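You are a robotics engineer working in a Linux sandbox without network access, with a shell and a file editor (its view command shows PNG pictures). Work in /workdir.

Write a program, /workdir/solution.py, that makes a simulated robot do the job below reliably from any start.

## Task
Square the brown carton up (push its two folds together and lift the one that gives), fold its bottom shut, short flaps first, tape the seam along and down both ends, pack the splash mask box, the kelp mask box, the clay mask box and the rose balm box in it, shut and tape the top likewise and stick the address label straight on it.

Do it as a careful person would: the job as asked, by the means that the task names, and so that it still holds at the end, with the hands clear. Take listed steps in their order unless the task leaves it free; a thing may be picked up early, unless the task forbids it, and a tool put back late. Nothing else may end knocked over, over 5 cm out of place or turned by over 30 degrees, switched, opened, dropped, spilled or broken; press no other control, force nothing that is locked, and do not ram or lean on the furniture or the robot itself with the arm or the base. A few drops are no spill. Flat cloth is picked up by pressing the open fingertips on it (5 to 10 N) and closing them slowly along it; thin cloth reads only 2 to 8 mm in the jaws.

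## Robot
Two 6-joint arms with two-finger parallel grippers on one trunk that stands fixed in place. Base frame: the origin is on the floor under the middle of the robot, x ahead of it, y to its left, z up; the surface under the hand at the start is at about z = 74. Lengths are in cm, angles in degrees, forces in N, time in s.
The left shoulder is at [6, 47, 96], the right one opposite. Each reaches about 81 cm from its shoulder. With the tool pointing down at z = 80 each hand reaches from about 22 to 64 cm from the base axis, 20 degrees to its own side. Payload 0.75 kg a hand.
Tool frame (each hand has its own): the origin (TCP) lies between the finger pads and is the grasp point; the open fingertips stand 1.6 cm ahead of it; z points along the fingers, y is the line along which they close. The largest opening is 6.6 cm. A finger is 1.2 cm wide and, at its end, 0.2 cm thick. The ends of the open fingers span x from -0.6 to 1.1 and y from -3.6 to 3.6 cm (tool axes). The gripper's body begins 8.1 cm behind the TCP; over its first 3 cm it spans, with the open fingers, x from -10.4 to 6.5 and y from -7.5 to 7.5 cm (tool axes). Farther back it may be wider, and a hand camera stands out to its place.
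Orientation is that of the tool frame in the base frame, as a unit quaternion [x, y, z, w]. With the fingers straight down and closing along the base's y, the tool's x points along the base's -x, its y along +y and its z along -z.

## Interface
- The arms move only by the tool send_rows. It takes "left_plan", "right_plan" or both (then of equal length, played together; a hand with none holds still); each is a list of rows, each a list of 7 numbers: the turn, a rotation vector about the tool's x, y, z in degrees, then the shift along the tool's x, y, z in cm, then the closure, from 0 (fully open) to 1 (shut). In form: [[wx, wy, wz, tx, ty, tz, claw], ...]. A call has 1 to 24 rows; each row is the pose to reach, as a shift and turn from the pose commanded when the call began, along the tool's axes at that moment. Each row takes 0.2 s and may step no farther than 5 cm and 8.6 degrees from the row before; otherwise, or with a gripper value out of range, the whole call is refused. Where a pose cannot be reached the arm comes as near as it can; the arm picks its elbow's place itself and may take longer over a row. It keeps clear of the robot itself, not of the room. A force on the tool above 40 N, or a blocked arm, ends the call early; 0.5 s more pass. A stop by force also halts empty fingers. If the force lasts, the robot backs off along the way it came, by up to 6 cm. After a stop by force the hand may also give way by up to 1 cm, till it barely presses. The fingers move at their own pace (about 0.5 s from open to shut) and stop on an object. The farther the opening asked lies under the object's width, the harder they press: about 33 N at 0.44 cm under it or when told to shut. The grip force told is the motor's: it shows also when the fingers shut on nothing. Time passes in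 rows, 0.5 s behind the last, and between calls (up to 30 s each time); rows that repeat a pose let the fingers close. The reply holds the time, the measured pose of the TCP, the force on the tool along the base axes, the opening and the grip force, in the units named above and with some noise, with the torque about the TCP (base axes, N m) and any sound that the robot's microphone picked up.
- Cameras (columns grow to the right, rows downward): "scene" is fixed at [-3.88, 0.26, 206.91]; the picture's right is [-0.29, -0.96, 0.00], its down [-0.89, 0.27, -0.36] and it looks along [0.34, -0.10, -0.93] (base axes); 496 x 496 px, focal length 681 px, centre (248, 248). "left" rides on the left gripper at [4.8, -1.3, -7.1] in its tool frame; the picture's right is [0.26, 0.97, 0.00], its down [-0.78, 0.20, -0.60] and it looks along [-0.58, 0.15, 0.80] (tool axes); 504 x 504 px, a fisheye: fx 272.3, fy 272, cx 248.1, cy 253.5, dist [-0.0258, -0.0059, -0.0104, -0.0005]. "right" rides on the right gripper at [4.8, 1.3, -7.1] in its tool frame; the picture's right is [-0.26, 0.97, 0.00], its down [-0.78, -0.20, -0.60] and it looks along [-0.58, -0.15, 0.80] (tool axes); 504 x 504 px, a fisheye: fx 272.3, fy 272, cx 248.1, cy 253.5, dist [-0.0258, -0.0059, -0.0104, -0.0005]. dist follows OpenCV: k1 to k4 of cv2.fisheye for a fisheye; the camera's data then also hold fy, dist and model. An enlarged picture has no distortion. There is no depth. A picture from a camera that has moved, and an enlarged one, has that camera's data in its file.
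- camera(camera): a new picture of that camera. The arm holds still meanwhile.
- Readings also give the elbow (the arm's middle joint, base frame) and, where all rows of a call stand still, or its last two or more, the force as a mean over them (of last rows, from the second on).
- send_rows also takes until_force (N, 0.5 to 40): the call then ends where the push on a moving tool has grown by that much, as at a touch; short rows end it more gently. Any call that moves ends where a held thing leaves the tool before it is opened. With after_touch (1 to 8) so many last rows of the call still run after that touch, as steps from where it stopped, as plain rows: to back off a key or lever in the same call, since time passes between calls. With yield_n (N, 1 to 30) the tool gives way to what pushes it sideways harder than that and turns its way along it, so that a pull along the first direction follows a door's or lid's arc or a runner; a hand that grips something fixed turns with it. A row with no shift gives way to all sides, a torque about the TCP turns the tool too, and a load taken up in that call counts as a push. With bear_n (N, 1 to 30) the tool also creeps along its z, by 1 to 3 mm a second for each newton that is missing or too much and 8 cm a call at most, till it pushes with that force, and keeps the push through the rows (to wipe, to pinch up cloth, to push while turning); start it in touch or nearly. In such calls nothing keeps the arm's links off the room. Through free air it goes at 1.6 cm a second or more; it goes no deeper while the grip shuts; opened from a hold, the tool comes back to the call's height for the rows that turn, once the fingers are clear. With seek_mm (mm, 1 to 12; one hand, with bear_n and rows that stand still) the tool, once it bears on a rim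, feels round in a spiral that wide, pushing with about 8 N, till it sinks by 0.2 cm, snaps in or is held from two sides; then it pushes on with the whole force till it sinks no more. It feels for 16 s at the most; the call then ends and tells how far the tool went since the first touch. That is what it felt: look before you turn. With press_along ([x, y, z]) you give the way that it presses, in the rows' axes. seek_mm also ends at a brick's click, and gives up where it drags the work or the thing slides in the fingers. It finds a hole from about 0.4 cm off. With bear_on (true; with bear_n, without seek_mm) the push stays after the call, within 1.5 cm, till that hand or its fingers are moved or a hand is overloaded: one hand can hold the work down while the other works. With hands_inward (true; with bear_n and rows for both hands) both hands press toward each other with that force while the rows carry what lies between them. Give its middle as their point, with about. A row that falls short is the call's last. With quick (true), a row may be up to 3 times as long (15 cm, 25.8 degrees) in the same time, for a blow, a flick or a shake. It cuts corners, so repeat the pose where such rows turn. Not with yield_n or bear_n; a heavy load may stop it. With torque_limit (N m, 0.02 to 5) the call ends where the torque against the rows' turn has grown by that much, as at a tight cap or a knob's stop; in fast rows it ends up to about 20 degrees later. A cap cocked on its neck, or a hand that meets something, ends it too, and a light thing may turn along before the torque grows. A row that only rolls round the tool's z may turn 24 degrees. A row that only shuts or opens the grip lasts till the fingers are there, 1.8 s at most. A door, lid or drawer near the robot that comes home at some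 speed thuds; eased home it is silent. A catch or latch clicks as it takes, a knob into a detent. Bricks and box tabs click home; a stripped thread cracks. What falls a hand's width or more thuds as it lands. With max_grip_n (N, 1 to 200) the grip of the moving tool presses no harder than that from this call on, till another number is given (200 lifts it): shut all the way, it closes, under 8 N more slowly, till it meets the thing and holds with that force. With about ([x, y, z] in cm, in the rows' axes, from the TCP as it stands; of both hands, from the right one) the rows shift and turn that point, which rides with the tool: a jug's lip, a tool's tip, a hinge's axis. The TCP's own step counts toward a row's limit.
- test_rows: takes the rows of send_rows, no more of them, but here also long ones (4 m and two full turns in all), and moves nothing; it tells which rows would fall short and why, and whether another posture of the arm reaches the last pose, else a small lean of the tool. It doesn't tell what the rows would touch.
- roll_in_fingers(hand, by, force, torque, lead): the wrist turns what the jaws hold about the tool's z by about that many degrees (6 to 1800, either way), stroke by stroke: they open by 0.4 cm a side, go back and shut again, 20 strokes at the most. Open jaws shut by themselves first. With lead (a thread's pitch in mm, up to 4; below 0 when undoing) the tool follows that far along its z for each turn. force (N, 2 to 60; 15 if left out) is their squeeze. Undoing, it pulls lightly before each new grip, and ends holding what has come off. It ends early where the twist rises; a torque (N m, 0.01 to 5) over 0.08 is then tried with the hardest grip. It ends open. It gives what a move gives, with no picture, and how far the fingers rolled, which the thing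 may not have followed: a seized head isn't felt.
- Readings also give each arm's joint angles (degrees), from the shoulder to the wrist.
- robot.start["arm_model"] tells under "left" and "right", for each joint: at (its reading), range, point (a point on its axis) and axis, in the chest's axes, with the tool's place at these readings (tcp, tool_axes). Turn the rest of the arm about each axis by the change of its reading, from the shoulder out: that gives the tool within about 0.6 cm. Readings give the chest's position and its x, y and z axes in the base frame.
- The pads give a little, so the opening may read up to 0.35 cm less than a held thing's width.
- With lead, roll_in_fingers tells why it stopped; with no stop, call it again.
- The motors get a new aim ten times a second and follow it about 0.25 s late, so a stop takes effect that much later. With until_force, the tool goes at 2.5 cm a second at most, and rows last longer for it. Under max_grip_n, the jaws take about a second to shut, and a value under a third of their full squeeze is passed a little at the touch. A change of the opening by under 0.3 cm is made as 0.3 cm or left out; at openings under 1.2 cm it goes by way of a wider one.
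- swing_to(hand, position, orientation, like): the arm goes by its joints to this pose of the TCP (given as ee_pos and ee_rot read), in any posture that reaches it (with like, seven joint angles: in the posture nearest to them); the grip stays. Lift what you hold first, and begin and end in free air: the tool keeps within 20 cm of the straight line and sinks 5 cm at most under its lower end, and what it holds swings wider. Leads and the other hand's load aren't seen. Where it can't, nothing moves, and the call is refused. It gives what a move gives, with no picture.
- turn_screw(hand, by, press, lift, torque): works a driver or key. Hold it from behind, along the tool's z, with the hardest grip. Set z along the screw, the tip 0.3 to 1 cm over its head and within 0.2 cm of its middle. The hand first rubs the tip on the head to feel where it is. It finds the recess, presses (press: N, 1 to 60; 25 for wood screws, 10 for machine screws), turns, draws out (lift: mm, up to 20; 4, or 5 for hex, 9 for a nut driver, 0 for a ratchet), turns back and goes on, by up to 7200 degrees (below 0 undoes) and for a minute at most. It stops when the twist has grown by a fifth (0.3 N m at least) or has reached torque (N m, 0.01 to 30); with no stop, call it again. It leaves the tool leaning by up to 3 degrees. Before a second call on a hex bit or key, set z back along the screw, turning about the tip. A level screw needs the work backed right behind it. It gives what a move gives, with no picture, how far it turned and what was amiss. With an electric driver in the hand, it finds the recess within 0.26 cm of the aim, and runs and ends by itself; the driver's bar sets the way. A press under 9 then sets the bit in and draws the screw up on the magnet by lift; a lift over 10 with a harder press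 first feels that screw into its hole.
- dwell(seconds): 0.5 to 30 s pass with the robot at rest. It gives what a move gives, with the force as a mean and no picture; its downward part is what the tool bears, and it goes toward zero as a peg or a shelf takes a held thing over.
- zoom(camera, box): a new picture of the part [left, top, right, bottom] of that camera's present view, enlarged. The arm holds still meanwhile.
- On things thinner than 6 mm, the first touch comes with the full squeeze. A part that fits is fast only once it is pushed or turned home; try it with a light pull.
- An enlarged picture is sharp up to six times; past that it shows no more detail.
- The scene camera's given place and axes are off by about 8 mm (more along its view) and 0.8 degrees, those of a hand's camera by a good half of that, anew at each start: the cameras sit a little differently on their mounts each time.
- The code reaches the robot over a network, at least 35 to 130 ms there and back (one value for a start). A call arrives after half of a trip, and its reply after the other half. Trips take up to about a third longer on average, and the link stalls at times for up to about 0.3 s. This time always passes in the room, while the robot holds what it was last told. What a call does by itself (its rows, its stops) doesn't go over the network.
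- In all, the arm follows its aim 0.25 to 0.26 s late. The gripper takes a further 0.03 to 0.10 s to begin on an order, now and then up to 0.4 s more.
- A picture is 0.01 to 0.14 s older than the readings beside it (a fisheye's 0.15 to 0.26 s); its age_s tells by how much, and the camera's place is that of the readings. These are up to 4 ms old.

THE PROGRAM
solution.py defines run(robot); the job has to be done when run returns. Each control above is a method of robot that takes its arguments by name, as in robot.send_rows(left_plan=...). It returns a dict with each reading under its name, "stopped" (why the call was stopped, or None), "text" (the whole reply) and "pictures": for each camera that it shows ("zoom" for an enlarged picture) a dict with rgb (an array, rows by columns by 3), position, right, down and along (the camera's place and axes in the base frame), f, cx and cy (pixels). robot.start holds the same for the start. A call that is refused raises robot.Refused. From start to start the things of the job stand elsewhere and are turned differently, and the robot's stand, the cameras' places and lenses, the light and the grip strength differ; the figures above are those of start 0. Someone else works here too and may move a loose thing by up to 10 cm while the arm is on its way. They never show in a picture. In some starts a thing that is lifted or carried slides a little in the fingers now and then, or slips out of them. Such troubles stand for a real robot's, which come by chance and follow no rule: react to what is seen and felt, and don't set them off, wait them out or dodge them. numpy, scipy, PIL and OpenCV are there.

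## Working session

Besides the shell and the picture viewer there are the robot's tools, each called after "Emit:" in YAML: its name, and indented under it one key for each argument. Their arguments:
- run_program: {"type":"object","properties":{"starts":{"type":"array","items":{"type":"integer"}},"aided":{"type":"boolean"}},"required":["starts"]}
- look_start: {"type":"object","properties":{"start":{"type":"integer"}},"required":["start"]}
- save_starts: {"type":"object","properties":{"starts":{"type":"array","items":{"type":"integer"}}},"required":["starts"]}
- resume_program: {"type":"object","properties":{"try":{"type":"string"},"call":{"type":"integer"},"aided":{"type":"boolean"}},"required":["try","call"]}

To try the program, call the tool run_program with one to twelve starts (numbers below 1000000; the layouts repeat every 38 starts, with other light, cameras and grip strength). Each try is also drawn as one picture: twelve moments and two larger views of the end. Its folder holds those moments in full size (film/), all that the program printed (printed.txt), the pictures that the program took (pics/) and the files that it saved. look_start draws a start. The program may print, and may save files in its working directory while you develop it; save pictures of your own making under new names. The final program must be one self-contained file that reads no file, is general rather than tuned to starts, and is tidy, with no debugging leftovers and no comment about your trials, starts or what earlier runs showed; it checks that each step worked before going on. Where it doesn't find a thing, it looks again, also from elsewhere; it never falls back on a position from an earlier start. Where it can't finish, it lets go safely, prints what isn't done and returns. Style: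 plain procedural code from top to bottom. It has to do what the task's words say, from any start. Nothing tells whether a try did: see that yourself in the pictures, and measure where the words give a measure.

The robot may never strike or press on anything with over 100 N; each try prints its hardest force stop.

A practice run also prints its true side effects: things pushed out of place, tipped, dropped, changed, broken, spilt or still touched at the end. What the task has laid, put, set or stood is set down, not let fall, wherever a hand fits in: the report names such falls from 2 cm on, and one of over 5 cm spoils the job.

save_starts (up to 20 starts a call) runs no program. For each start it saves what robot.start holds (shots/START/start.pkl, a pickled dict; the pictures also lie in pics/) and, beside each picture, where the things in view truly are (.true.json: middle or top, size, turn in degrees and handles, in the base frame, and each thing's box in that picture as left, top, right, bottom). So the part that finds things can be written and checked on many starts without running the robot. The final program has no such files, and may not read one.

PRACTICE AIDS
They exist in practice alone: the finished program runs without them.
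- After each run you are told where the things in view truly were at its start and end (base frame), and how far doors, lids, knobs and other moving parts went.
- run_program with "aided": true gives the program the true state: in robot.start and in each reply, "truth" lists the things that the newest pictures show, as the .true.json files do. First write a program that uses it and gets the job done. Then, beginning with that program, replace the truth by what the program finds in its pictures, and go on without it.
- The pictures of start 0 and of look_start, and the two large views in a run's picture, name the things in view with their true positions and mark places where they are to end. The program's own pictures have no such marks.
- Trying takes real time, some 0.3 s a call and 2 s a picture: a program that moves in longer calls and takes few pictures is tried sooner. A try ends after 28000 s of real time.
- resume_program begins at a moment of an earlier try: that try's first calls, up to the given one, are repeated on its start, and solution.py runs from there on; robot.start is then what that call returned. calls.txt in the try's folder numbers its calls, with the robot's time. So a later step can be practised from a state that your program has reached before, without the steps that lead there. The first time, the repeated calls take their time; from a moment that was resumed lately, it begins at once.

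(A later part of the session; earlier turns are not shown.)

```bash
cd /workdir; cat src/c_fit.py src/d_things.py src/e_boxes.py
```

```text
# ---------------------------------------------------------------- fitting shapes to pictures

def outline(parts):
    pieces = [shape.pieces @ axes.T for shape, _, axes in parts]
    for own, (_, place, _) in zip(pieces, parts):
        own[:, 0] += place
    return np.concatenate(pieces)


def facing(view, pieces, parts):
    """Which pieces of edges the parts themselves leave open to the camera."""
    middle, _, a, b = pieces.swapaxes(0, 1)
    back = view.origin - middle
    one, other = (a * back).sum(1) > 0, (b * back).sum(1) > 0
    return np.where((a * b).sum(1) < 0.8, one | other, one ^ other) \
        & (first_hit(parts, view.origin, -unit(back)) > np.linalg.norm(back, axis=1) - 0.3)


def edges_near(view, pieces, shifts):
    """The picture's edges beside each piece: how far off (pixels) and how clear they are, how far
    each of the shifts moves the piece across itself, and how exact a match can be."""
    line = project(view, pieces[:, :1] + pieces[:, 1:2] * np.linspace(-0.8, 0.8, 7)[:, None])
    across = unit(line[:, -1] - line[:, 0] + 1e-9)[:, ::-1] * vec(1, -1)
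    effect = ((project(view, pieces[:, 0] + 0.01 * shifts) - line[:, 3]) * across).sum(-1).T / 0.01
    exact = np.hypot(0.7, 0.08 * view.focal[0] / np.linalg.norm(pieces[:, 0] - view.origin, axis=1))
    span = 2.5 * np.linalg.norm(effect, axis=1) + 3 * exact
    offsets = np.arange(-2 - int(min(span.max(), 70)), 3 + int(min(span.max(), 70)))
    pixels = line[:, None] + across[:, None, None] * offsets[:, None, None]
    tone = sample(view.tone, pixels.reshape(len(line), -1, 2)).reshape(len(line), -1, 7, 3)
    steps = np.sort(tone[:, 2:] - tone[:, :-2], axis=2)[:, :, 2:5].mean(2)
    slope = np.linalg.norm(steps, axis=-1)
    before, at, after = slope[:, :-2], slope[:, 1:-1], slope[:, 2:]
    peak = (at > before) & (at >= after) & (at > 0.025) & (np.abs(offsets[2:-2]) < span[:, None])
    where = offsets[2:-2] + (after - before) / np.maximum(4 * at - 2 * before - 2 * after, 1e-6) * peak
    clear = peak * at / (at + 0.06)
    best = np.argsort(-clear, axis=1)[:, :5]
    return np.take_along_axis(where, best, 1), np.take_along_axis(clear, best, 1), effect, exact


def sightings(model, x, spread, views, around):
    parts = model(x)
    pieces = outline(parts)
    shifts = np.array([outline(model(x + 0.01 * d))[:, 0] - pieces[:, 0] for d in np.diag(spread)]) / 0.01
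    found = []
    for view in views:
        ends = project(view, pieces[:, :1] + pieces[:, 1:2] * vec(-1, 0, 1)[:, None])
        keep = np.flatnonzero(in_sight(view, pieces[:, 0], ends[:, 1])
                              & (np.linalg.norm(ends[:, 2] - ends[:, 0], axis=1) > 5))
        keep = keep[facing(view, pieces[keep], parts + list(around))]
        if len(keep):
            found.append(edges_near(view, pieces[keep], shifts[:, keep]))
    return [np.concatenate(column) for column in zip(*found)]


def fit(model, x, spread, views, around=(), scales=(1, 0.35, 0.1)):
    """Moves a model's parameters, by about their spread at most, till its edges lie on those of the
    pictures. Returns them and how well the pictures bear them out, from 0 to 1."""
    x, spread, chance = np.array(x, float), np.array(spread, float), np.random.default_rng(0)
    gone, support = np.zeros(len(x)), 0.0
    for scale in scales:
        seen = sightings(model, x, spread * scale, views, around)
        if not seen:
            return x, 0.0
        where, clear, effect, exact = seen
        blur = np.hypot(exact, 0.25 * np.linalg.norm(effect, axis=1))

        def matches(step, tolerance):
            return clear * np.exp(-0.5 * (((step @ effect.T)[..., None] - where) / tolerance[:, None]) ** 2)

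        trials = np.vstack([np.zeros(len(x)), chance.normal(size=(300, len(x)))])
        step = trials[np.argmax(matches(trials, blur).max(2).sum(1) - 0.5 * ((gone + trials * scale) ** 2).sum(1))]
        for share in (1, 1, 0.6, 0.3, 0.1, 0):
            tolerance = exact + share * (blur - exact)
            match = matches(step, tolerance)
            aim = where[np.arange(len(where)), match.argmax(1)]
            weighed = effect.T * match.max(1) / tolerance ** 2
            step = np.linalg.solve(weighed @ effect + scale ** 2 * np.eye(len(x)), weighed @ aim - scale * gone)
        x, gone = x + step * scale * spread, gone + step * scale
        support = matches(step, 1.3 * exact).max(1).sum() / (len(where) + 4)
    return x, float(support)


def edge_maps(view, grain):
    """How clear a straight edge lies near each pixel, for twelve directions; grain is in pixels."""
    shrink = max(1.0, grain / 3)
    tone = cv2.resize(view.tone, None, fx=1 / shrink, fy=1 / shrink, interpolation=cv2.INTER_AREA)
    dx, dy = cv2.Sobel(tone, -1, 1, 0) / 4, cv2.Sobel(tone, -1, 0, 1) / 4
    maps = []
    for angle in np.arange(12) * 15:
        stroke = np.zeros((9, 9), np.float32)
        for t in np.linspace(-4, 4, 17):
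            stroke[round(4 + t * sin(angle)), round(4 + t * cos(angle))] += 1 / 17
        across, along = (np.linalg.norm(cv2.filter2D(dx * a + dy * b, -1, stroke), axis=-1)
                         for a, b in ((sin(angle), -cos(angle)), (cos(angle), sin(angle))))
        slope = np.maximum(across - along, 0).astype(np.float32)
        clear = cv2.GaussianBlur(slope / (slope + 0.06), (0, 0), 1.0)
        maps.append(clear - 0.4 * cv2.GaussianBlur(clear, (0, 0), 5))
    return np.array(maps), shrink


def search(model, middle, radius, yaws, views, count=6):
    """The likeliest places and turns, within the radius, of a model with the parameters x, y and yaw."""
    ticks = np.arange(-radius, radius + 0.1, 0.6)
    grid = np.array([[(x, y, 0)] for x in ticks for y in ticks if np.hypot(x, y) <= radius])
    total, number = np.zeros((2, len(yaws), len(grid)))
    for view in views:
        maps, shrink = edge_maps(view, 0.7 * view.focal[0] / norm(vec(*middle[:2], TABLE) - view.origin))
        for k, yaw in enumerate(yaws):
            parts = model(vec(*middle[:2], yaw))
            pieces = outline(parts)
            pieces = pieces[facing(view, pieces, parts)]
            pieces = pieces[::1 + len(pieces) // 50]
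            points = grid + pieces[:, 0]
            pixels = project(view, points)
            way = project(view, points + pieces[:, 1]) - pixels
            direction = np.round(np.degrees(np.arctan2(way[..., 1], way[..., 0])) / 15).astype(int) % 12
            seen = in_sight(view, points, pixels)
            cell = np.clip(pixels / shrink, 0, vec(*maps.shape[:0:-1]) - 1).astype(int)
            total[k] += (maps[direction, cell[..., 1], cell[..., 0]] * seen).sum(1)
            number[k] += seen.sum(1)
    score, found = total / (number + 0.3 * number.max() + 1), []
    for _ in range(count):
        k, i = np.unravel_index(score.argmax(), score.shape)
        found.append(vec(*(middle[:2] + grid[i, 0, :2]), yaws[k]))
        score[np.ix_(np.abs(wrap(yaws - yaws[k], 180)) < 25, np.linalg.norm(grid[:, 0] - grid[i], axis=1) < 2)] = -1
    return found


# ---------------------------------------------------------------- the things of the job

def placed(parts, place, axes):
    return [(shape, place + axes @ own, axes @ own_axes) for shape, own, own_axes in parts]


def rigid(*shapes):
    return [(shape, np.zeros(3), np.eye(3)) for shape in shapes]


def cuboid(length, breadth, height):
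    return block((-length / 2, length / 2), (-breadth / 2, breadth / 2), (-height / 2, height / 2))


CARD, LENGTH, BREADTH, FLAP = 0.37, 22.0, 14.9, 7.55
HINGE = (5.55, 5.2)  # from the carton's middle to the creases of its long and its short flaps
WALLS = [cuboid(size + CARD, CARD, 2 * hinge) for size, hinge in zip((LENGTH, BREADTH), HINGE)]
FLAPS = [block((0.3 - size / 2, size / 2 - 0.3), (-CARD / 2, CARD / 2), (0, FLAP)) for size in (LENGTH, BREADTH)]
OPEN, SHUT = (0,) * 4, (90,) * 4


def carton_parts(corner, upper, lower):
    """Walls, upper flaps and lower flaps round the carton's middle, with x along it and z through it;
    each four begin at -y and go round by +x."""
    half, side = LENGTH / 2 * X, BREADTH / 2 * heading(corner)
    rim = [-half - side, half - side, half + side, side - half]
    walls, flaps = [], {1: [], -1: []}
    for k in range(4):
        axes = about_z(yaw_of(rim[(k + 1) % 4] - rim[k]))
        middle = (rim[k] + rim[(k + 1) % 4] - CARD * axes[:, 1]) / 2
        walls.append((WALLS[k % 2], middle, axes))
        for end, angle in ((1, upper[k]), (-1, lower[k])):
            along = end * Z * cos(angle) + axes[:, 1] * sin(angle)
            flaps[end].append((FLAPS[k % 2], middle + end * HINGE[k % 2] * Z, tool(along, axes[:, 0])))
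    return walls + flaps[1] + flaps[-1]


def lying(corner):
    """The carton on its side, with the middle of the wall that it lies on for its origin."""
    return placed(carton_parts(corner, OPEN, OPEN), BREADTH / 2 * vec(cos(corner), 0, sin(corner)) + CARD * Z,
                  np.column_stack([X, Z, -Y]))


BOXES = {'splash mask box': (15, 4.7, 4.7), 'kelp mask box': (10.5, 5.5, 3.6),
         'clay mask box': (5.6, 5.6, 4.6), 'rose balm box': (7.8, 4.8, 3.2)}
LABEL = cuboid(7.6, 11.4, 0.03)
LABEL_ON_FEEDER = vec(0, -2.6, 7.5)
ROLLER, ROLLER_RADIUS = vec(11.0, -5.87, 0), 1.25
GUN = rigid(drum(0, 0, 5.45, (-2.4, 2.4), 18), drum(0, 0, 3.9, (-2.45, 2.45), 14),
            drum(*ROLLER[:2], ROLLER_RADIUS, (-2.4, 2.4), 12),
            solid(corners((-18.65, -6), (-3.8, -1.6), (-1.2, 1.2)) + corners((-18.65, -6), (-3.3, -2.1), (-1.75, 1.75))))
# each thing's parts, how high its origin lies over the table, and the turns to try in looking for it
SHAPES = {'carton': (lying(2), 0, np.arange(-150, -29, 3.0)),
          'feeder': (rigid(block((-6, 6), (-5.6, 5.6), (0, 7.45))) + [(LABEL, LABEL_ON_FEEDER, np.eye(3))],
                     0, np.arange(-150, -29, 6.0)),
          'gun': (GUN, 2.9, np.arange(-60, 61, 4.0)),
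          **{name: (rigid(cuboid(*size)), size[2] / 2, np.arange(0, 180, 6.0 if size[0] > 10 else 9.0))
             for name, size in BOXES.items()}}
STANCES = {'on its side': 0, 'on its flaps': HINGE[0] + FLAP, 'upright': HINGE[0] + CARD / 2}


def carton_shape(stance, corner, upper):
    if stance == 'on its side':
        return lying(corner)
    return carton_parts(corner, upper, OPEN if stance == 'on its flaps' else SHUT)


def on_table(name, x):
    """A thing's pose, given its x, y and yaw."""
    return vec(x[0], x[1], S.table + S.shape[name][1]), about_z(x[2])


def model_of(name):
    return lambda x: placed(S.shape[name][0], *on_table(name, x))


def note(name, x):
    S.spot[name] = vec(*x[:3])
    S.parts[name] = model_of(name)(x)


def note_carton(x, stance, corner, upper):
    S.stance, S.corner, S.upper = stance, corner, list(upper)
    S.shape['carton'] = carton_shape(stance, corner, upper), STANCES[stance], x[2] + np.arange(-45, 46, 3.0)
    note('carton', x)


def others(*names):
    return [part for name, parts in S.parts.items() if name not in names for part in parts]


# ---------------------------------------------------------------- keeping clear

def cloud(parts):
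    return np.vstack([outline(parts)[:, 0]] + [place + shape.corners @ axes.T for shape, place, axes in parts])


def gaps(points, parts):
    """How far each point is from the nearest of the parts, at the least."""
    gap = np.full(points.shape[:-1], np.inf)
    for shape, place, axes in parts:
        gap = np.minimum(gap, ((points - place) @ (axes @ shape.planes[:, :3].T) + shape.planes[:, 3]).max(-1))
    return gap


def gap_between(a, b):
    return min(gaps(cloud(a), b).min(), gaps(cloud(b), a).min()) if a and b else np.inf


def clearance(parts, around):
    """How far the parts keep from those around them, the table and the robot's platform."""
    points = cloud(parts)
    return min(gap_between(parts, around), points[:, 2].min() - S.table,
               np.maximum(points[:, 0] - 17, points[:, 2] - 84).min())


def limb(hand, pose):
    """The hand at this pose, with its forearm and with what it holds."""
    return hand_parts(pose, width(hand)) + placed(S.load[hand], *pose) + links(hand, inverse(hand, pose))[1:]


def raised(q, by):
    return q + by * vec(0, -1, 0.3, 0, 0, 0)


def travel(hand, pose):
    """Takes a hand to a pose by the joints, as high as it must to keep clear of everything."""
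    other = OTHER[hand]
    around = others() + limb(other, S.aim[other]) + links(other, joints(other))
    start, goal = inverse(hand, S.aim[hand]), inverse(hand, pose)
    needed = min(2.5, *(clearance(limb(hand, end), around) - 0.3 for end in (S.aim[hand], pose)))
    ways = [[]] + [way for by in (10, 22, 35) for way in (
        [raised(start, by)], [raised(goal, by)], [raised(start, by), raised(goal, by)])]
    for least in (needed, min(needed, 0.8)):
        for way in ways + [[raised(start, 30), AWAY, raised(goal, 30)]]:
            if all(clearance(limb(hand, p), around) > least for p in joint_path(hand, way + [goal])):
                swing({hand: way + [goal]})
                return
    raise Failed(f'the {hand} hand has no free way')


def park(*hands):
    for hand in hands:
        travel(hand, forward(hand, AWAY))


# ---------------------------------------------------------------- finding things

ZONES = [vec(48, y, TABLE) for y in (20, -20, -58)]
FOUND = 0.42  # the support that a thing has where it truly is, at the least


def watching(hand, target, back, height, side=0):
    """A pose from which the hand's camera sees the target, from about its shoulder's side."""
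    toward = heading(yaw_of(shoulder(hand) - target) + side)
    return looking(hand, target + back * toward + height * Z, target, toward)


def look_round(middle, radius, sides):
    """Pictures of a part of the table from the scene camera and from the nearer hand."""
    park(*HANDS)
    views, hand = [overview(middle, radius + 6)], 'left' if middle[1] > 0 else 'right'
    for side in sides:
        poses = [watching(hand, middle, back, 42, side) for back in range(12, 40, 3)]
        travel(hand, next((pose for pose in poses if leeway(hand, [pose]) > 1), poses[-1]))
        dwell(0.5)
        views.append(picture(hand))
    park(hand)
    return middle, radius, views


def find(name, zones):
    """Searches zones of the table, each a middle, a radius and pictures, for a thing."""
    model, around, results = model_of(name), others(name), [(None, 0)]
    views = [view for zone in zones for view in zone[2]]
    for middle, radius, pictures in zones:
        for guess in search(model, middle, radius, S.shape[name][2], pictures[:2]):
            x, support = fit(model, guess, (0.5, 0.5, 4), views, around, (1, 0.2))
            if np.mean(gaps(cloud(model(x)), around) < 0.3) < 0.1:
                results.append((x, support))
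    x, support = max(results, key=lambda result: result[1])
    if support > FOUND:
        note(name, x)
    return support > FOUND


def seek(name):
    """Looks for a thing near where it was, then all over the table from other sides."""
    if name in S.spot and find(name, [look_round(vec(*S.spot[name][:2], S.table), 16, (-50, 50))]):
        return
    if not find(name, [look_round(middle, 24, (0, 80, -80)) for middle in ZONES]):
        raise Failed(f'the {name} is not to be seen')


def confirm(name, views):
    """Measures a thing anew. False if it had gone from its place and had to be sought."""
    x, support = fit(model_of(name), S.spot[name], (0.7, 0.7, 4), views, others(name))
    if support > FOUND:
        note(name, x)
    else:
        seek(name)
    return support > FOUND


def glance(target, radius, *hands):
    dwell(0.5)
    return [overview(target, radius)] + [picture(hand) for hand in hands]


def other_things():
    """Hulls round the landmarks that belong to none of the job's things."""
    points = S.landmarks[(np.abs(S.landmarks - vec(60, 0, S.table + 16)) < vec(40, 90, 15.5)).all(1)]
    points = points[gaps(points, others()) > 2]
    group = connected_components(np.linalg.norm(points - points[:, None], axis=2) < 7, False)[1]
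    rim = np.array(corners((-1.5, 1.5), (-1.5, 1.5), (1.5,)))
    tops = [(points[group == k][:, None] + rim).reshape(-1, 3) for k in np.flatnonzero(np.bincount(group) > 3)]
    hulls = [np.vstack([top, top * vec(1, 1, 0) + S.table * Z]) for top in tops]
    return rigid(*(solid(hull[ConvexHull(hull).vertices]) for hull in hulls))


def survey():
    """Finds the job's things, the table's height and near edge, and what else stands about."""
    S.table, S.shape, S.spot, S.parts = TABLE, dict(SHAPES), {}, {}
    views = calibrate()
    zones = [look_round(middle, 24, (-50, 50)) for middle in ZONES]
    for name in SHAPES:
        if not find(name, zones[1:] if name == 'gun' else zones[:2]):
            seek(name)
    fresh = [view for zone in zones for view in zone[2]]
    S.table += np.median([fit(lambda x: placed(model_of(name)(x), x[3] * Z, np.eye(3)), (*S.spot[name], 0),
                              (0.1, 0.1, 0.5, 0.3), views + fresh, others(name))[0][3] for name in SHAPES])
    for name in SHAPES:
        confirm(name, fresh)
    note_carton(S.spot['carton'], 'on its side', 2, OPEN)
    rim = block((0, 0.01), (-65, 10), (-0.01, 0))
    S.near = max((fit(lambda x: [(rim, vec(x[0], 0, S.table), about_z(x[1]))], (x, 0), (0.6, 1),
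                      views + fresh, others(), (1, 0.2)) for x in np.arange(20, 37, 1.5)),
                 key=lambda result: result[1])[0][0]
    points = cloud(others())
    S.span = points[:, 1].min(), points[:, 1].max() + 4
    S.parts['others'] = other_things()


# ---------------------------------------------------------------- carrying things

def attach(frame, pose):
    return frame[0] + frame[1] @ pose[0], frame[1] @ pose[1]


def invert(pose):
    return -pose[1].T @ pose[0], pose[1].T


def workable(hand, pose, around, lift=7):
    """Whether the open hand can come down to this pose."""
    return slack(hand, pose) > 0.8 and leeway(hand, [shifted(pose, lift * Z), pose]) > 0.8 \
        and clearance(hand_parts(pose, 6.4), around) > 0.2


def holds(hand, size):
    return abs(width(hand) - size + 0.15) < 0.6


def box_grips(name, tilts=(0, 15, 30, 42)):
    """Ways to hold a box, in its own frame, the handiest first."""
    length, breadth, height = BOXES[name]
    return [by_tip((height / 2 - dip) * Z, about_z(yaw) @ about_y(tilt) @ tool(-Z, X))
            for dip in (2.2, 1.5) for tilt in sorted({*tilts, *(-vec(*tilts))}, key=abs)
            for yaw in range(0, 360, 90 if length == breadth else 180)]


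def picking_pose(name, x, hand, hold):
    """The hand's pose on a box that stands at x, rolled if need be: the box then follows the jaws."""
    tip, (_, breadth, height) = hold[0] + hold[1] @ TIP, BOXES[name]
    dip, pivot = height / 2 - tip[2], np.cross(Z, hold[1][:, 1])
    for roll in (0, 8, -8, 16, -16, 24, -24):
        if breadth + dip * abs(sin(roll)) < 6.15 and dip - breadth / 2 * abs(sin(roll)) > 0.7:
            pose = attach(on_table(name, x), by_tip(tip - dip * sin(roll) / 2 * hold[1][:, 1], turn(roll * pivot) @ hold[1]))
            if workable(hand, pose, others(name)):
                return pose
    return None


def pick(name, hand, hold):
    """Takes a box up. False if it had moved or was missed."""
    seen = on_table(name, S.spot[name])
    pose = picking_pose(name, S.spot[name], hand, hold)
    park(OTHER[hand])
    grip(hand, 0)
    travel(hand, shifted(pose, 7 * Z))
    if not confirm(name, glance(seen[0], 18, hand)) or norm(S.spot[name][:2] - seen[0][:2]) > 1.5:
        return False
    pose = attach(on_table(name, S.spot[name]), attach(invert(seen), pose))
    go({hand: shifted(pose, -3.5 * pose[1][:, 2])})
    if move({hand: pose}, step=1.2) and lag(hand)[2] > -0.6:
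        settle(hand)
        grip(hand, 1)
        if holds(hand, BOXES[name][1]):
            S.hold[hand], S.load[hand] = hold, placed(S.shape[name][0], *invert(hold))
            del S.parts[name]
            shift(hand, 7 * Z, step=2.5)
            return True
    grip(hand, 0)
    shift(hand, 7 * Z)
    return False


def lost(name, hand):
    """Whether the box has slipped out of the hand; if so it is looked for."""
    if holds(hand, BOXES[name][1]):
        return False
    S.load[hand] = []
    note(name, vec(*tip_of(hand)[:2], S.spot[name][2]))
    grip(hand, 0)
    seek(name)
    return True


def set_down(name, hand, x):
    """Stands the held box on the table at x, y and yaw."""
    pose = attach(on_table(name, x), S.hold[hand])
    travel(hand, shifted(pose, 7 * Z))
    if lost(name, hand):
        return
    go({hand: shifted(pose, 2 * Z)})
    move({hand: shifted(pose, -0.2 * Z)}, step=0.8)
    S.load[hand] = []
    grip(hand, 0)
    shift(hand, 7 * Z)
    note(name, x)
    confirm(name, glance(pose[0], 18, hand))


def free_spots(name, keep_out, later):
    """Where a box could stand, the best first: roomy, out of the way later too, and near a hand."""
    spots = np.array([(x, y, yaw) for x in np.arange(S.near + 3, 66, 2.0) for y in np.arange(*S.span, 2.0)
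                      for yaw in range(0, 360, 30)])
    points = cloud(S.shape[name][0])
    points = points[np.abs(points[:, 2]) > BOXES[name][2] / 2 - 0.01]
    points = np.einsum('nij,pj->npi', turn(spots[:, 2:] * Z), points) \
        + (spots * vec(1, 1, 0) + (S.table + S.shape[name][1]) * Z)[:, None]
    keep = (points[..., 0].min(1) > S.near + 0.5) & (points[..., 1].max(1) < S.span[1])
    for parts, least in ((keep_out, 1.2), (others(name), 1.0)):
        keep[keep] = gaps(points[keep], parts).min(1, initial=np.inf) > least
    spots, points = spots[keep], points[keep]
    far = np.min([np.linalg.norm(spots[:, :2] - shoulder(hand)[:2], axis=1) for hand in HANDS], axis=0)
    cost = 30 * (gaps(points, later).min(1, initial=np.inf) < 1.5) + 10 * (far > 57) \
        - 4 * np.minimum(gaps(points, others(name)).min(1, initial=np.inf), 5) \
        + 0.15 * np.linalg.norm(spots[:, :2] - S.spot[name][:2], axis=1)
    return spots[np.argsort(cost)]


def shift_box(name, spots):
    """Tries to move a box to the first of the spots that it can be taken to. False if there is none."""
    around = others(name)
    ways = [(hand, hold) for hold in box_grips(name) for hand in HANDS if picking_pose(name, S.spot[name], hand, hold)]
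    for x in spots:
        for hand, hold in ways:
            if workable(hand, attach(on_table(name, x), hold), around):
                if pick(name, hand, hold):
                    set_down(name, hand, x)
                return True
    return False


def make_room(needed, later=()):
    """Moves the boxes out of the space that is needed, and if it can be out of that needed later."""
    for _ in range(10):
        in_way = [name for name in BOXES if name not in S.packed and gap_between(S.parts[name], needed) < 0.5]
        if not in_way:
            return
        if not any(shift_box(name, free_spots(name, needed, later)) for name in in_way):
            break
    raise Failed('there is no room to work')
```

```bash
cd /workdir; cat src/f_carton.py src/g_flaps.py src/h_tape.py
```

```text
# ---------------------------------------------------------------- watching the carton

def carton_frame():
    return on_table('carton', S.spot['carton'])


def watch():
    """Pictures of the carton from the scene camera and from both hands."""
    middle = cloud(S.parts['carton']).mean(0)
    for hand in HANDS:
        travel(hand, watching(hand, middle, 30, 26))
        grip(hand, 0)
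    return glance(middle, 24, *HANDS)


def carton_model(x):
    """The carton's parts, given its x, y, yaw and corner and the angles of its upper flaps."""
    return placed(carton_shape(S.stance, x[3], x[4:]), *on_table('carton', x))


def fit_carton(x, flaps, views):
    """Fits the carton's body, then each of these upper flaps from all angles, then the whole."""
    x, around = np.array(x), others('carton')
    firm = [i for i in range(12) if i - 4 not in flaps]
    x[:4] = fit(lambda y: [carton_model(np.r_[y, x[4:]])[i] for i in firm], x[:4], (1.2, 1.2, 4, 3), views, around)[0]
    body = [carton_model(x)[i] for i in firm]
    for k in flaps:
        tries = [fit(lambda y: carton_model(np.r_[x[:4], [y[0]] * 4])[4 + k:5 + k], [angle], [5], views, body, (1, 0.3))
                 for angle in [x[4 + k], *range(-60, 110, 12)]]
        x[4 + k] = max(tries, key=lambda t: t[1] - abs(t[0][0] - x[4 + k]) / 600)[0][0]
    return fit(carton_model, x, (0.3, 0.3, 1, 1) + (1.5 if flaps else 0.01,) * 4, views, around, (1, 0.3))


def see_carton(flaps=()):
    """Measures the carton's place and corner and the angles of these upper flaps."""
    for _ in range(2):
        views, expected = watch(), np.r_[S.spot['carton'], S.corner, S.upper]
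        x, support = fit_carton(expected, flaps, views)
        for change in (0, -12, 12, -25, 25) if S.corner > 45 else (0,):
            if support < CARTON_FOUND:
                guesses = search(lambda y: carton_model(np.r_[y, S.corner + change, S.upper]), expected, 12,
                                 S.shape['carton'][2], views, 2)
                x, support = max([(x, support)] + [fit_carton(np.r_[guess, S.corner + change, S.upper], flaps, views)
                                                   for guess in guesses], key=lambda result: result[1])
        S.last_fit, S.views = (x, support), views
        if support > 0.34:
            note_carton(x, S.stance, x[3], x[4:])
            return
    raise Failed('the carton does not look as it should')


CARTON_FOUND = 0.47


# ---------------------------------------------------------------- squaring the carton

def drag_pose(frame):
    """The right hand's open fingertips on the middle of the flat carton."""
    return leaning('right', frame[0] + frame[1] @ vec(7.5, 0, 1.1), tool(-Z, -frame[1][:, 1]))


def drag_carton(x):
    """Slides the flat carton over the table under the fingertips."""
    grip('right', 0)
    travel('right', shifted(drag_pose(carton_frame()), 9 * Z))
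    if not confirm('carton', glance(carton_frame()[0], 28, 'right')):
        return
    start, end = drag_pose(carton_frame()), drag_pose(on_table('carton', x))
    go({'right': shifted(start, Z)})
    move({'right': start}, step=0.5, hold=2, pushes={'right': -7 * Z})
    move({'right': end}, step=1.5, hold=2, pushes={'right': -7 * Z + 3 * unit(end[0] - start[0])})
    note('carton', x)
    ease('right')
    shift('right', 9 * Z)
    see_carton()


def fold_pose(frame, hand, corner, out=0.0, up=0.0):
    """A fingertip against the hand's fold of the carton, which stands open by that corner."""
    s = SIDE[hand]
    pitch = np.interp(corner, (45, 60), (66, 44)) if hand == 'left' else 64
    along = s * cos(pitch) * X - sin(pitch) * Z
    tip = -LENGTH / 2 * X if hand == 'left' else LENGTH / 2 * X + BREADTH * vec(cos(corner), 0, sin(corner) - sin(2))
    tip = tip - s * (0.95 + out) * X + (0.85 * cos(pitch) + up + (0.12 if hand == 'left' else 0.4)) * Z
    return leaning(hand, frame[0] + frame[1] @ tip, frame[1] @ tool(along, -s * X))


def touch_table(poses):
    """How far over these poses the hands meet the table."""
    go({hand: shifted(pose, 1.2 * Z) for hand, pose in poses.items()})
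    move({hand: shifted(pose, -0.4 * Z) for hand, pose in poses.items()}, step=0.3, hold=2,
         pushes={hand: -3 * Z for hand in poses})
    found = {hand: tip_of(hand) - pose[0] - pose[1] @ TIP for hand, pose in poses.items()}
    move({hand: shifted(pose, 1.2 * Z) for hand, pose in poses.items()}, pushes={hand: 0 * Z for hand in poses})
    return {hand: offset[2] for hand, offset in found.items()}


def lift_fold():
    """Pushes the carton's two folds together and lifts the right one till the walls stand square."""
    for hand in HANDS:
        grip(hand, 1)
        travel(hand, fold_pose(carton_frame(), hand, 2, 2, 9))
    seen = S.spot['carton']
    if not confirm('carton', glance(carton_frame()[0], 28, *HANDS)) or norm(S.spot['carton'] - seen) > 2:
        return False
    frame = carton_frame()
    u = frame[1][:, 0]
    level = touch_table({'left': fold_pose(frame, 'left', 2, 1.8, -0.12),
                         'right': fold_pose(frame, 'right', 2, 1.8, -0.4)})
    log('level', level)
    go({hand: fold_pose(frame, hand, 2, 1.2, level[hand]) for hand in HANDS}, step=0.4)
    move({hand: fold_pose(frame, hand, 2, -1, level[hand]) for hand in HANDS}, step=0.3, hold=1)
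    out = {hand: -1 + SIDE[hand] * lag(hand) @ u for hand in HANDS}
    log('out', out)
    for corner, push in ((2, 18), (4, 18), (7, 18), (10, 18), (14, 14), (20, 10), (30, 8), (45, 6), (60, 6),
                         (75, 5), (86, 4)):
        goals = {hand: fold_pose(frame, hand, corner, out[hand], level[hand]) for hand in HANDS}
        way = unit(goals['left'][0] - goals['right'][0])
        if not move(goals, step=0.5 if corner < 20 else 1, angle=4, hold=3 if corner == 2 else 0,
                    pushes={'left': push * (way @ u) * -u, 'right': push * way}):
            return False
        if corner in (2,10,30,60,86): status('left',corner);status('right');tell()
    move({'left': [fold_pose(frame, 'left', 86, 3, 1), fold_pose(frame, 'left', 86, 12, 18)]}, pushes={'left': 0 * Z})
    for corner, push in ((100, 5), (115, 4), (134, 4)):
        move({'right': [fold_pose(frame, 'right', a, out['right'], level['right']) for a in (corner - 7, corner)]},
             step=0.8, pushes={'right': -push * Z + 0.2 * push * -u * (corner < 120)})
    status('right');tell()
    dwell(HOLD)
    move({'right': [fold_pose(frame, 'right', a, out['right'], level['right']) for a in range(128, 94, -8)]},
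         step=0.8, pushes={'right': -2 * Z})
    move({'right': shifted(S.aim['right'], 3 * Z)}, step=0.5, pushes={'right': 0 * Z})
    shift('right', 8 * Z)
    note_carton(S.spot['carton'], 'on its side', 88, OPEN)
    return True


HOLD = 20


# ---------------------------------------------------------------- standing it on its flaps

FLAP_GRIP = vec(-3, 0, 4.8), jaws(vec(sin(42), 0, -cos(42)), Y)


def standing_way(start, corner, end):
    """The left hand's poses that take the carton from its side onto its flaps, and the carton's."""
    first = attach(start, (BREADTH / 2 * vec(cos(corner), 0, sin(corner)) + CARD * Z, np.column_stack([X, Z, -Y])))
    parts = carton_parts(corner, OPEN, OPEN)
    points, frames = cloud(parts), [first]
    for place, axes in [first] + between(first, end, 8):
        frames.append((vec(*place[:2], S.table + 3 - (points @ axes[2]).min()), axes))
    place, axes = parts[6][1:]
    return [attach(frame, attach((place, axes * vec(-1, -1, 1)), FLAP_GRIP)) for frame in frames + [end]], frames


def stand_carton(x):
    """Turns the carton from its side onto its top flaps by the upper one of its bottom flaps."""
    end = vec(*x[:2], S.table + STANCES['on its flaps']), about_z(x[2])
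    way = standing_way(carton_frame(), S.corner, end)[0]
    park('right')
    grip('left', 0.3)
    before = shifted(way[0], -7 * way[0][1][:, 2])
    travel('left', before)
    go({'left': way[0]}, step=2)
    grip('left', 1)
    status('left','pinched');tell()
    move({'left': way[1:-1]}, step=2, angle=5)
    status('left','turned');tell()
    settle('left')
    move({'left': shifted(way[-1], -0.2 * Z)}, step=0.8)
    status('left','down');tell()
    grip('left', 0.3)
    shift('left', 3 * Z - 7 * way[-1][1][:, 2])
    note_carton(x, 'on its flaps', S.corner, OPEN)
    see_carton(flaps=range(4))


# ---------------------------------------------------------------- folding flaps

def flap_pose(frame, hand, k, angle, radius, off, tilt, flare=0, back=0):
    """The fingertips `off` outside flap k, which stands at that angle, and `back` toward the hand's
    end of the carton; the hand leans by `tilt` toward that end and by `flare` toward its side."""
    s, inward = SIDE[hand], heading(90 + 90 * k)
    crease = HINGE[k % 2] * Z - inward * ((BREADTH, LENGTH)[k % 2] + CARD) / 2
    tip = crease + radius * (cos(angle) * Z + sin(angle) * inward) + off * (sin(angle) * Z - cos(angle) * inward)
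    axes = turn(-s * flare * X) @ tool(s * sin(tilt) * X - cos(tilt) * Z, X if k == 3 else -X)
    return leaning(hand, frame[0] + frame[1] @ (tip - s * back * X), frame[1] @ axes)


def spreading_way(frame, hand, last):
    arc = [(a, 6, -0.55 - max(0, 0.7 + a / 35)) for a in np.linspace(0, last, 2 - int(last / 6))]
    return [flap_pose(frame, hand, 1 + SIDE[hand], a, radius, off, 33, max(0, -a - 40) / 2, max(-0.3 + a / 12, -1.8))
            for a, radius, off in [(0, 11, -2.4), (0, 6, -2.4)] + arc]


def short_way(frame, hand):
    arc = [(a, np.interp(a, (40, 110), (5.7, 4.7)), 0.9) for a in np.linspace(0, 148, 17)]
    return [flap_pose(frame, hand, 2 + SIDE[hand], *spot, 10) for spot in [(0, 11, 3), (0, 5.7, 2.5)] + arc]


def long_way(frame, hand, first):
    arc = [(a, np.interp(a, (50, 90), (5.7, 5)), 0.45) for a in np.linspace(first, 98, 17)]
    return [flap_pose(frame, hand, 1 + SIDE[hand], *spot, *LONG[hand]) for spot in [(first, 11, 3), (first, 5.7, 2)] + arc]


LONG = {'left': (36, 14, 0), 'right': (15, 27, 0)}


def aside(hand, pose):
    return shifted(pose, 7 * unit((shoulder(hand) - pose[0]) * vec(1, 1, 0)) + Z)


def bend(ways, most, seconds):
    """Bends two opposite flaps at once, holds them so that the creases set, and lets them go."""
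    for hand in HANDS:
        grip(hand, 1)
        travel(hand, aside(hand, ways[hand][0]))
    go({hand: way[:2] for hand, way in ways.items()}, step=2.5)
    done = work({hand: way[2:] + way[-1:] for hand, way in ways.items()}, most)
    status('left','bent');status('right');tell()
    for left in range(seconds * done, 0, -30):
        dwell(min(left, 30))
    ease(*HANDS)
    move({hand: (way[-3:1:-2] if done else []) + [way[0], aside(hand, way[0])] for hand, way in ways.items()}, step=2.5)


def crease(what, flaps, way, most, seconds, rest, enough):
    """Bends a pair of flaps till they rest at about that angle, `enough` at the least."""
    for _ in range(3):
        bend({hand: way(carton_frame(), hand) for hand in HANDS}, most, seconds)
        note_carton(S.spot['carton'], S.stance, S.corner, [rest if k in flaps else S.upper[k] for k in range(4)])
        see_carton(flaps=range(4))
        if all((S.upper[k] - enough) * rest > 0 for k in flaps):
            return
    raise Failed(f'the {what} flaps do not stay bent')


def spread_flaps(last, seconds):
    crease('long', (0, 2), lambda frame, hand: spreading_way(frame, hand, last), 14, seconds, 0.55 * last, 0.6 * last + 13)


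def fold_flaps():
    """Folds the short flaps in, then the long ones over them."""
    crease('short', (1, 3), short_way, 12, 60 if S.packed else 30, 88, 76)
    crease('long', (0, 2), lambda frame, hand: long_way(frame, hand, S.upper[1 + SIDE[hand]]), 14, 30, 53, 40)


# ---------------------------------------------------------------- the tape gun

HANDLE, HANDLE_SIZE, GUN_WEIGHT = vec(-8.6, -2.7, -0.7), 2.2, 4
TOP, END = HINGE[0] + CARD / 2, LENGTH / 2 + CARD


def gun_grip(frame):
    """The right hand's pose on the handle, as slanted as the wrist allows."""
    poses = [attach(frame, (HANDLE, about_z(skew) @ about_y(-slant) @ tool(-Z, X)))
             for slant in range(30, -1, -3) for skew in (0, 3, -3, 6, -6)]
    for pose in poses:
        if leeway('right', [shifted(pose, 16 * Z), pose]) > 0.5:
            return pose
    raise Failed('the tape gun is out of reach')


def held_gun(change=np.zeros(6)):
    """The gun's pose in the right hand, turned about the handle and shifted by that change."""
    place, axes = attach(pose_of('right'), invert(S.hold['right']))
    turned = axes @ turn(change[:3])
    return place + axes @ (HANDLE + change[3:]) - turned @ HANDLE, turned


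def hold_gun(frame):
    S.hold['right'] = attach(invert(frame), pose_of('right'))
    place, axes = invert(S.hold['right'])
    S.load['right'], S.point['right'] = placed(GUN, place, axes), place + axes @ ROLLER


def see_gun(views, droops=(0,), spread=(3, 4, 3, 0.4, 0.1, 0.3)):
    """Measures how the gun sits in the hand."""
    x, support = max((fit(lambda x: placed(GUN, *held_gun(x)), (0, droop, 0, 0, 0, 0), spread, views, others())
                      for droop in droops), key=lambda result: result[1])
    log('  gun fit', x, '%.2f' % support)
    if support > GUN_FOUND:
        hold_gun(held_gun(x))
    return support > GUN_FOUND


GUN_FOUND = 0.3


def roller_pose(frame, spot, lean):
    """The right hand's pose that puts the roller at a spot of the carton; the gun leans forward by `lean`."""
    axes = frame[1] @ about_y(-lean) @ np.column_stack([-Z, X, -Y])
    return attach((frame[0] + frame[1] @ spot - axes @ ROLLER, axes), S.hold['right'])


def roller_spot(frame):
    place, axes = held_gun()
    return frame[1].T @ (place + axes @ ROLLER - frame[0])


def take_gun():
    park('left')
    grip('right', 0)
    travel('right', shifted(gun_grip(on_table('gun', S.spot['gun'])), 10 * Z))
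    confirm('gun', glance(on_table('gun', S.spot['gun'])[0], 22, 'right'))
    frame = on_table('gun', S.spot['gun'])
    pose = gun_grip(frame)
    travel('right', shifted(pose, 6 * Z))
    settle('right')
    go({'right': pose}, step=1.5)
    grip('right', 1)
    status('right','gripped')
    hold_gun(frame)
    del S.parts['gun']
    move({'right': shifted(pose, 16 * Z)}, step=2, pushes={'right': GUN_WEIGHT * Z})
    slant = np.degrees(np.arccos(-pose[1][2, 2]))
    hold_gun(held_gun(vec(0, 44 - slant, 0, 0, 0, 0)))


def holding_pose(frame, height=0.0):
    """The left hand's open fingertips on both long flaps."""
    return by_tip(frame[0] + frame[1] @ vec(-6.5, 0, TOP + 0.5 + height), frame[1] @ tool(0.6 * X - Z, -X))


def steadying_pose(frame, height=0.0):
    """The left hand's shut fingertips on the far long flap, beside the tape."""
    return by_tip(frame[0] + frame[1] @ vec(-3, 5.6, TOP + 0.5 + height), frame[1] @ tool(vec(0.4, -1.05, -1), Y))


def hold_flaps(frame):
    grip('left', 0)
    travel('left', holding_pose(frame, 8))
    go({'left': holding_pose(frame, 5.5)})
    work({'left': [holding_pose(frame, height) for height in (4.5, 3.5, 2.5, 1.5, 0.7, 0)]}, 16)
    move({'left': holding_pose(frame)}, hold=2, pushes={'left': -16 * Z})
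    return lag('left')[2] > -0.6


WALL_WAY, TOP_WAY = END + ROLLER_RADIUS - 0.2, TOP + ROLLER_RADIUS - 0.2


def roll(frame, *steps):
    """Takes the roller through points of the seam's plane, each with the gun's lean, a push along the
    carton and one down. Returns what was heard."""
    S.heard = ''
    for x, z, lean, along, down in steps:
        S.side = np.clip(S.side + 2 * lag('right') @ frame[1][:, 1], -3, 3)
        push = frame[1] @ vec(along, S.side, GUN_WEIGHT - down)
        if not move({'right': roller_pose(frame, vec(x, 0, z), lean)}, step=0.8, angle=4, pushes={'right': push}):
            raise Failed('the tape gun met something')
        h=S.heard;where('%.1f %.1f %d p%d,%d' % (x, z, lean, along, down));S.heard=h
    return S.heard


def lay_tape(frame):
    """One strip up the far end, along the seam and down the near end. True if it was heard to run off
    the roll on all three and to be cut only then."""
    S.side = 0
    roll(frame, (WALL_WAY + 4, 0.7, -5, 0, 0))
    settle('right')
    for push in (5, 7.5):
        far = roll(frame, (WALL_WAY + 0.7, 0.7, -5, 0, 0), (WALL_WAY, 0.7, -5, -2, 0),
                   *((WALL_WAY, z, -5, -push, 0) for z in (0.7, 2.2, 4, 5.5)))
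        if 'rip' in far:
            break
        roll(frame, (WALL_WAY + 1.5, 5.5, -5, 0, 0))
    first = roll(frame, (12, 6.5, -5, -4, 0), (11.5, 7.4, -5, -2, 0), (10, 7.5, -5, 0, 0), (10, TOP_WAY, -5, 0, 8),
                 *((x, TOP_WAY, -5, -2, 8) for x in (8, 5, 2, -2)))
    ease('left')
    shift('left', 5 * Z - 3 * frame[1][:, 0])
    grip('left', 1)
    move({'left': [steadying_pose(frame, 8), steadying_pose(frame, 1.5)]})
    move({'left': steadying_pose(frame)}, step=0.5, hold=2, pushes={'left': -14 * Z})
    second = roll(frame, (-4.5, TOP_WAY, 0, -1, 8), (-7, TOP_WAY, 10, -1, 7), (-9, TOP_WAY, 25, -1, 6),
                  (-10.5, TOP_WAY, 40, -1, 6), (-11.3, TOP_WAY, 44, -2, 3))
    near = roll(frame, (-12.6, 6.8, 46, -1, 0), (-13, 5.2, 48, 0, 0), (-WALL_WAY, 5, 48, 4.5, 0),
                *((-WALL_WAY, z, 48, 4.5, 1) for z in (3.5, 2, 0.7)))
    cut = roll(frame, *((-WALL_WAY, 0.7, lean, 3, 0) for lean in (40, 32, 24)),
               (-WALL_WAY - 3, 1, 24, 0, 0), (-WALL_WAY - 7, 3, 24, 0, 0), (-WALL_WAY - 7, 12, 24, 0, 0))
    ease('left')
    shift('left', 8 * Z)
    log('heard', far, '|', first, '|', second, '|', near, '|', cut)
    return all('rip' in heard for heard in (far, first, second, near)) and 'snap' not in far + first + second


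def tape_seam():
    """Holds the long flaps shut and tapes them."""
    take_gun()
    frame = carton_frame()
    travel('right', roller_pose(frame, vec(END + 8, 0, TOP + 4), -10))
    if not hold_flaps(frame):
        raise Failed('the long flaps do not shut')
    note_carton(S.spot['carton'], S.stance, S.corner, SHUT)
    see_gun(glance(held_gun()[0], 22, *HANDS), range(-15, 16, 5))
    save('held')
    lay_tape(frame)
    park('left')
    return_gun()


def return_gun():
    """Lays the gun back where it was; its head meets the table first."""
    pose = gun_grip(on_table('gun', S.spot['gun']))
    travel('right', shifted(pose, 14 * Z))
    go({'right': shifted(pose, 8 * Z)})
    move({'right': pose}, step=1.2, hold=1, pushes={'right': 0 * Z})
    status('right','gun down')
    S.load['right'], S.point['right'] = [], TIP
    grip('right', 0)
    shift('right', 10 * Z, step=2.5)
    note('gun', S.spot['gun'])
    confirm('gun', glance(on_table('gun', S.spot['gun'])[0], 22, 'right'))
```

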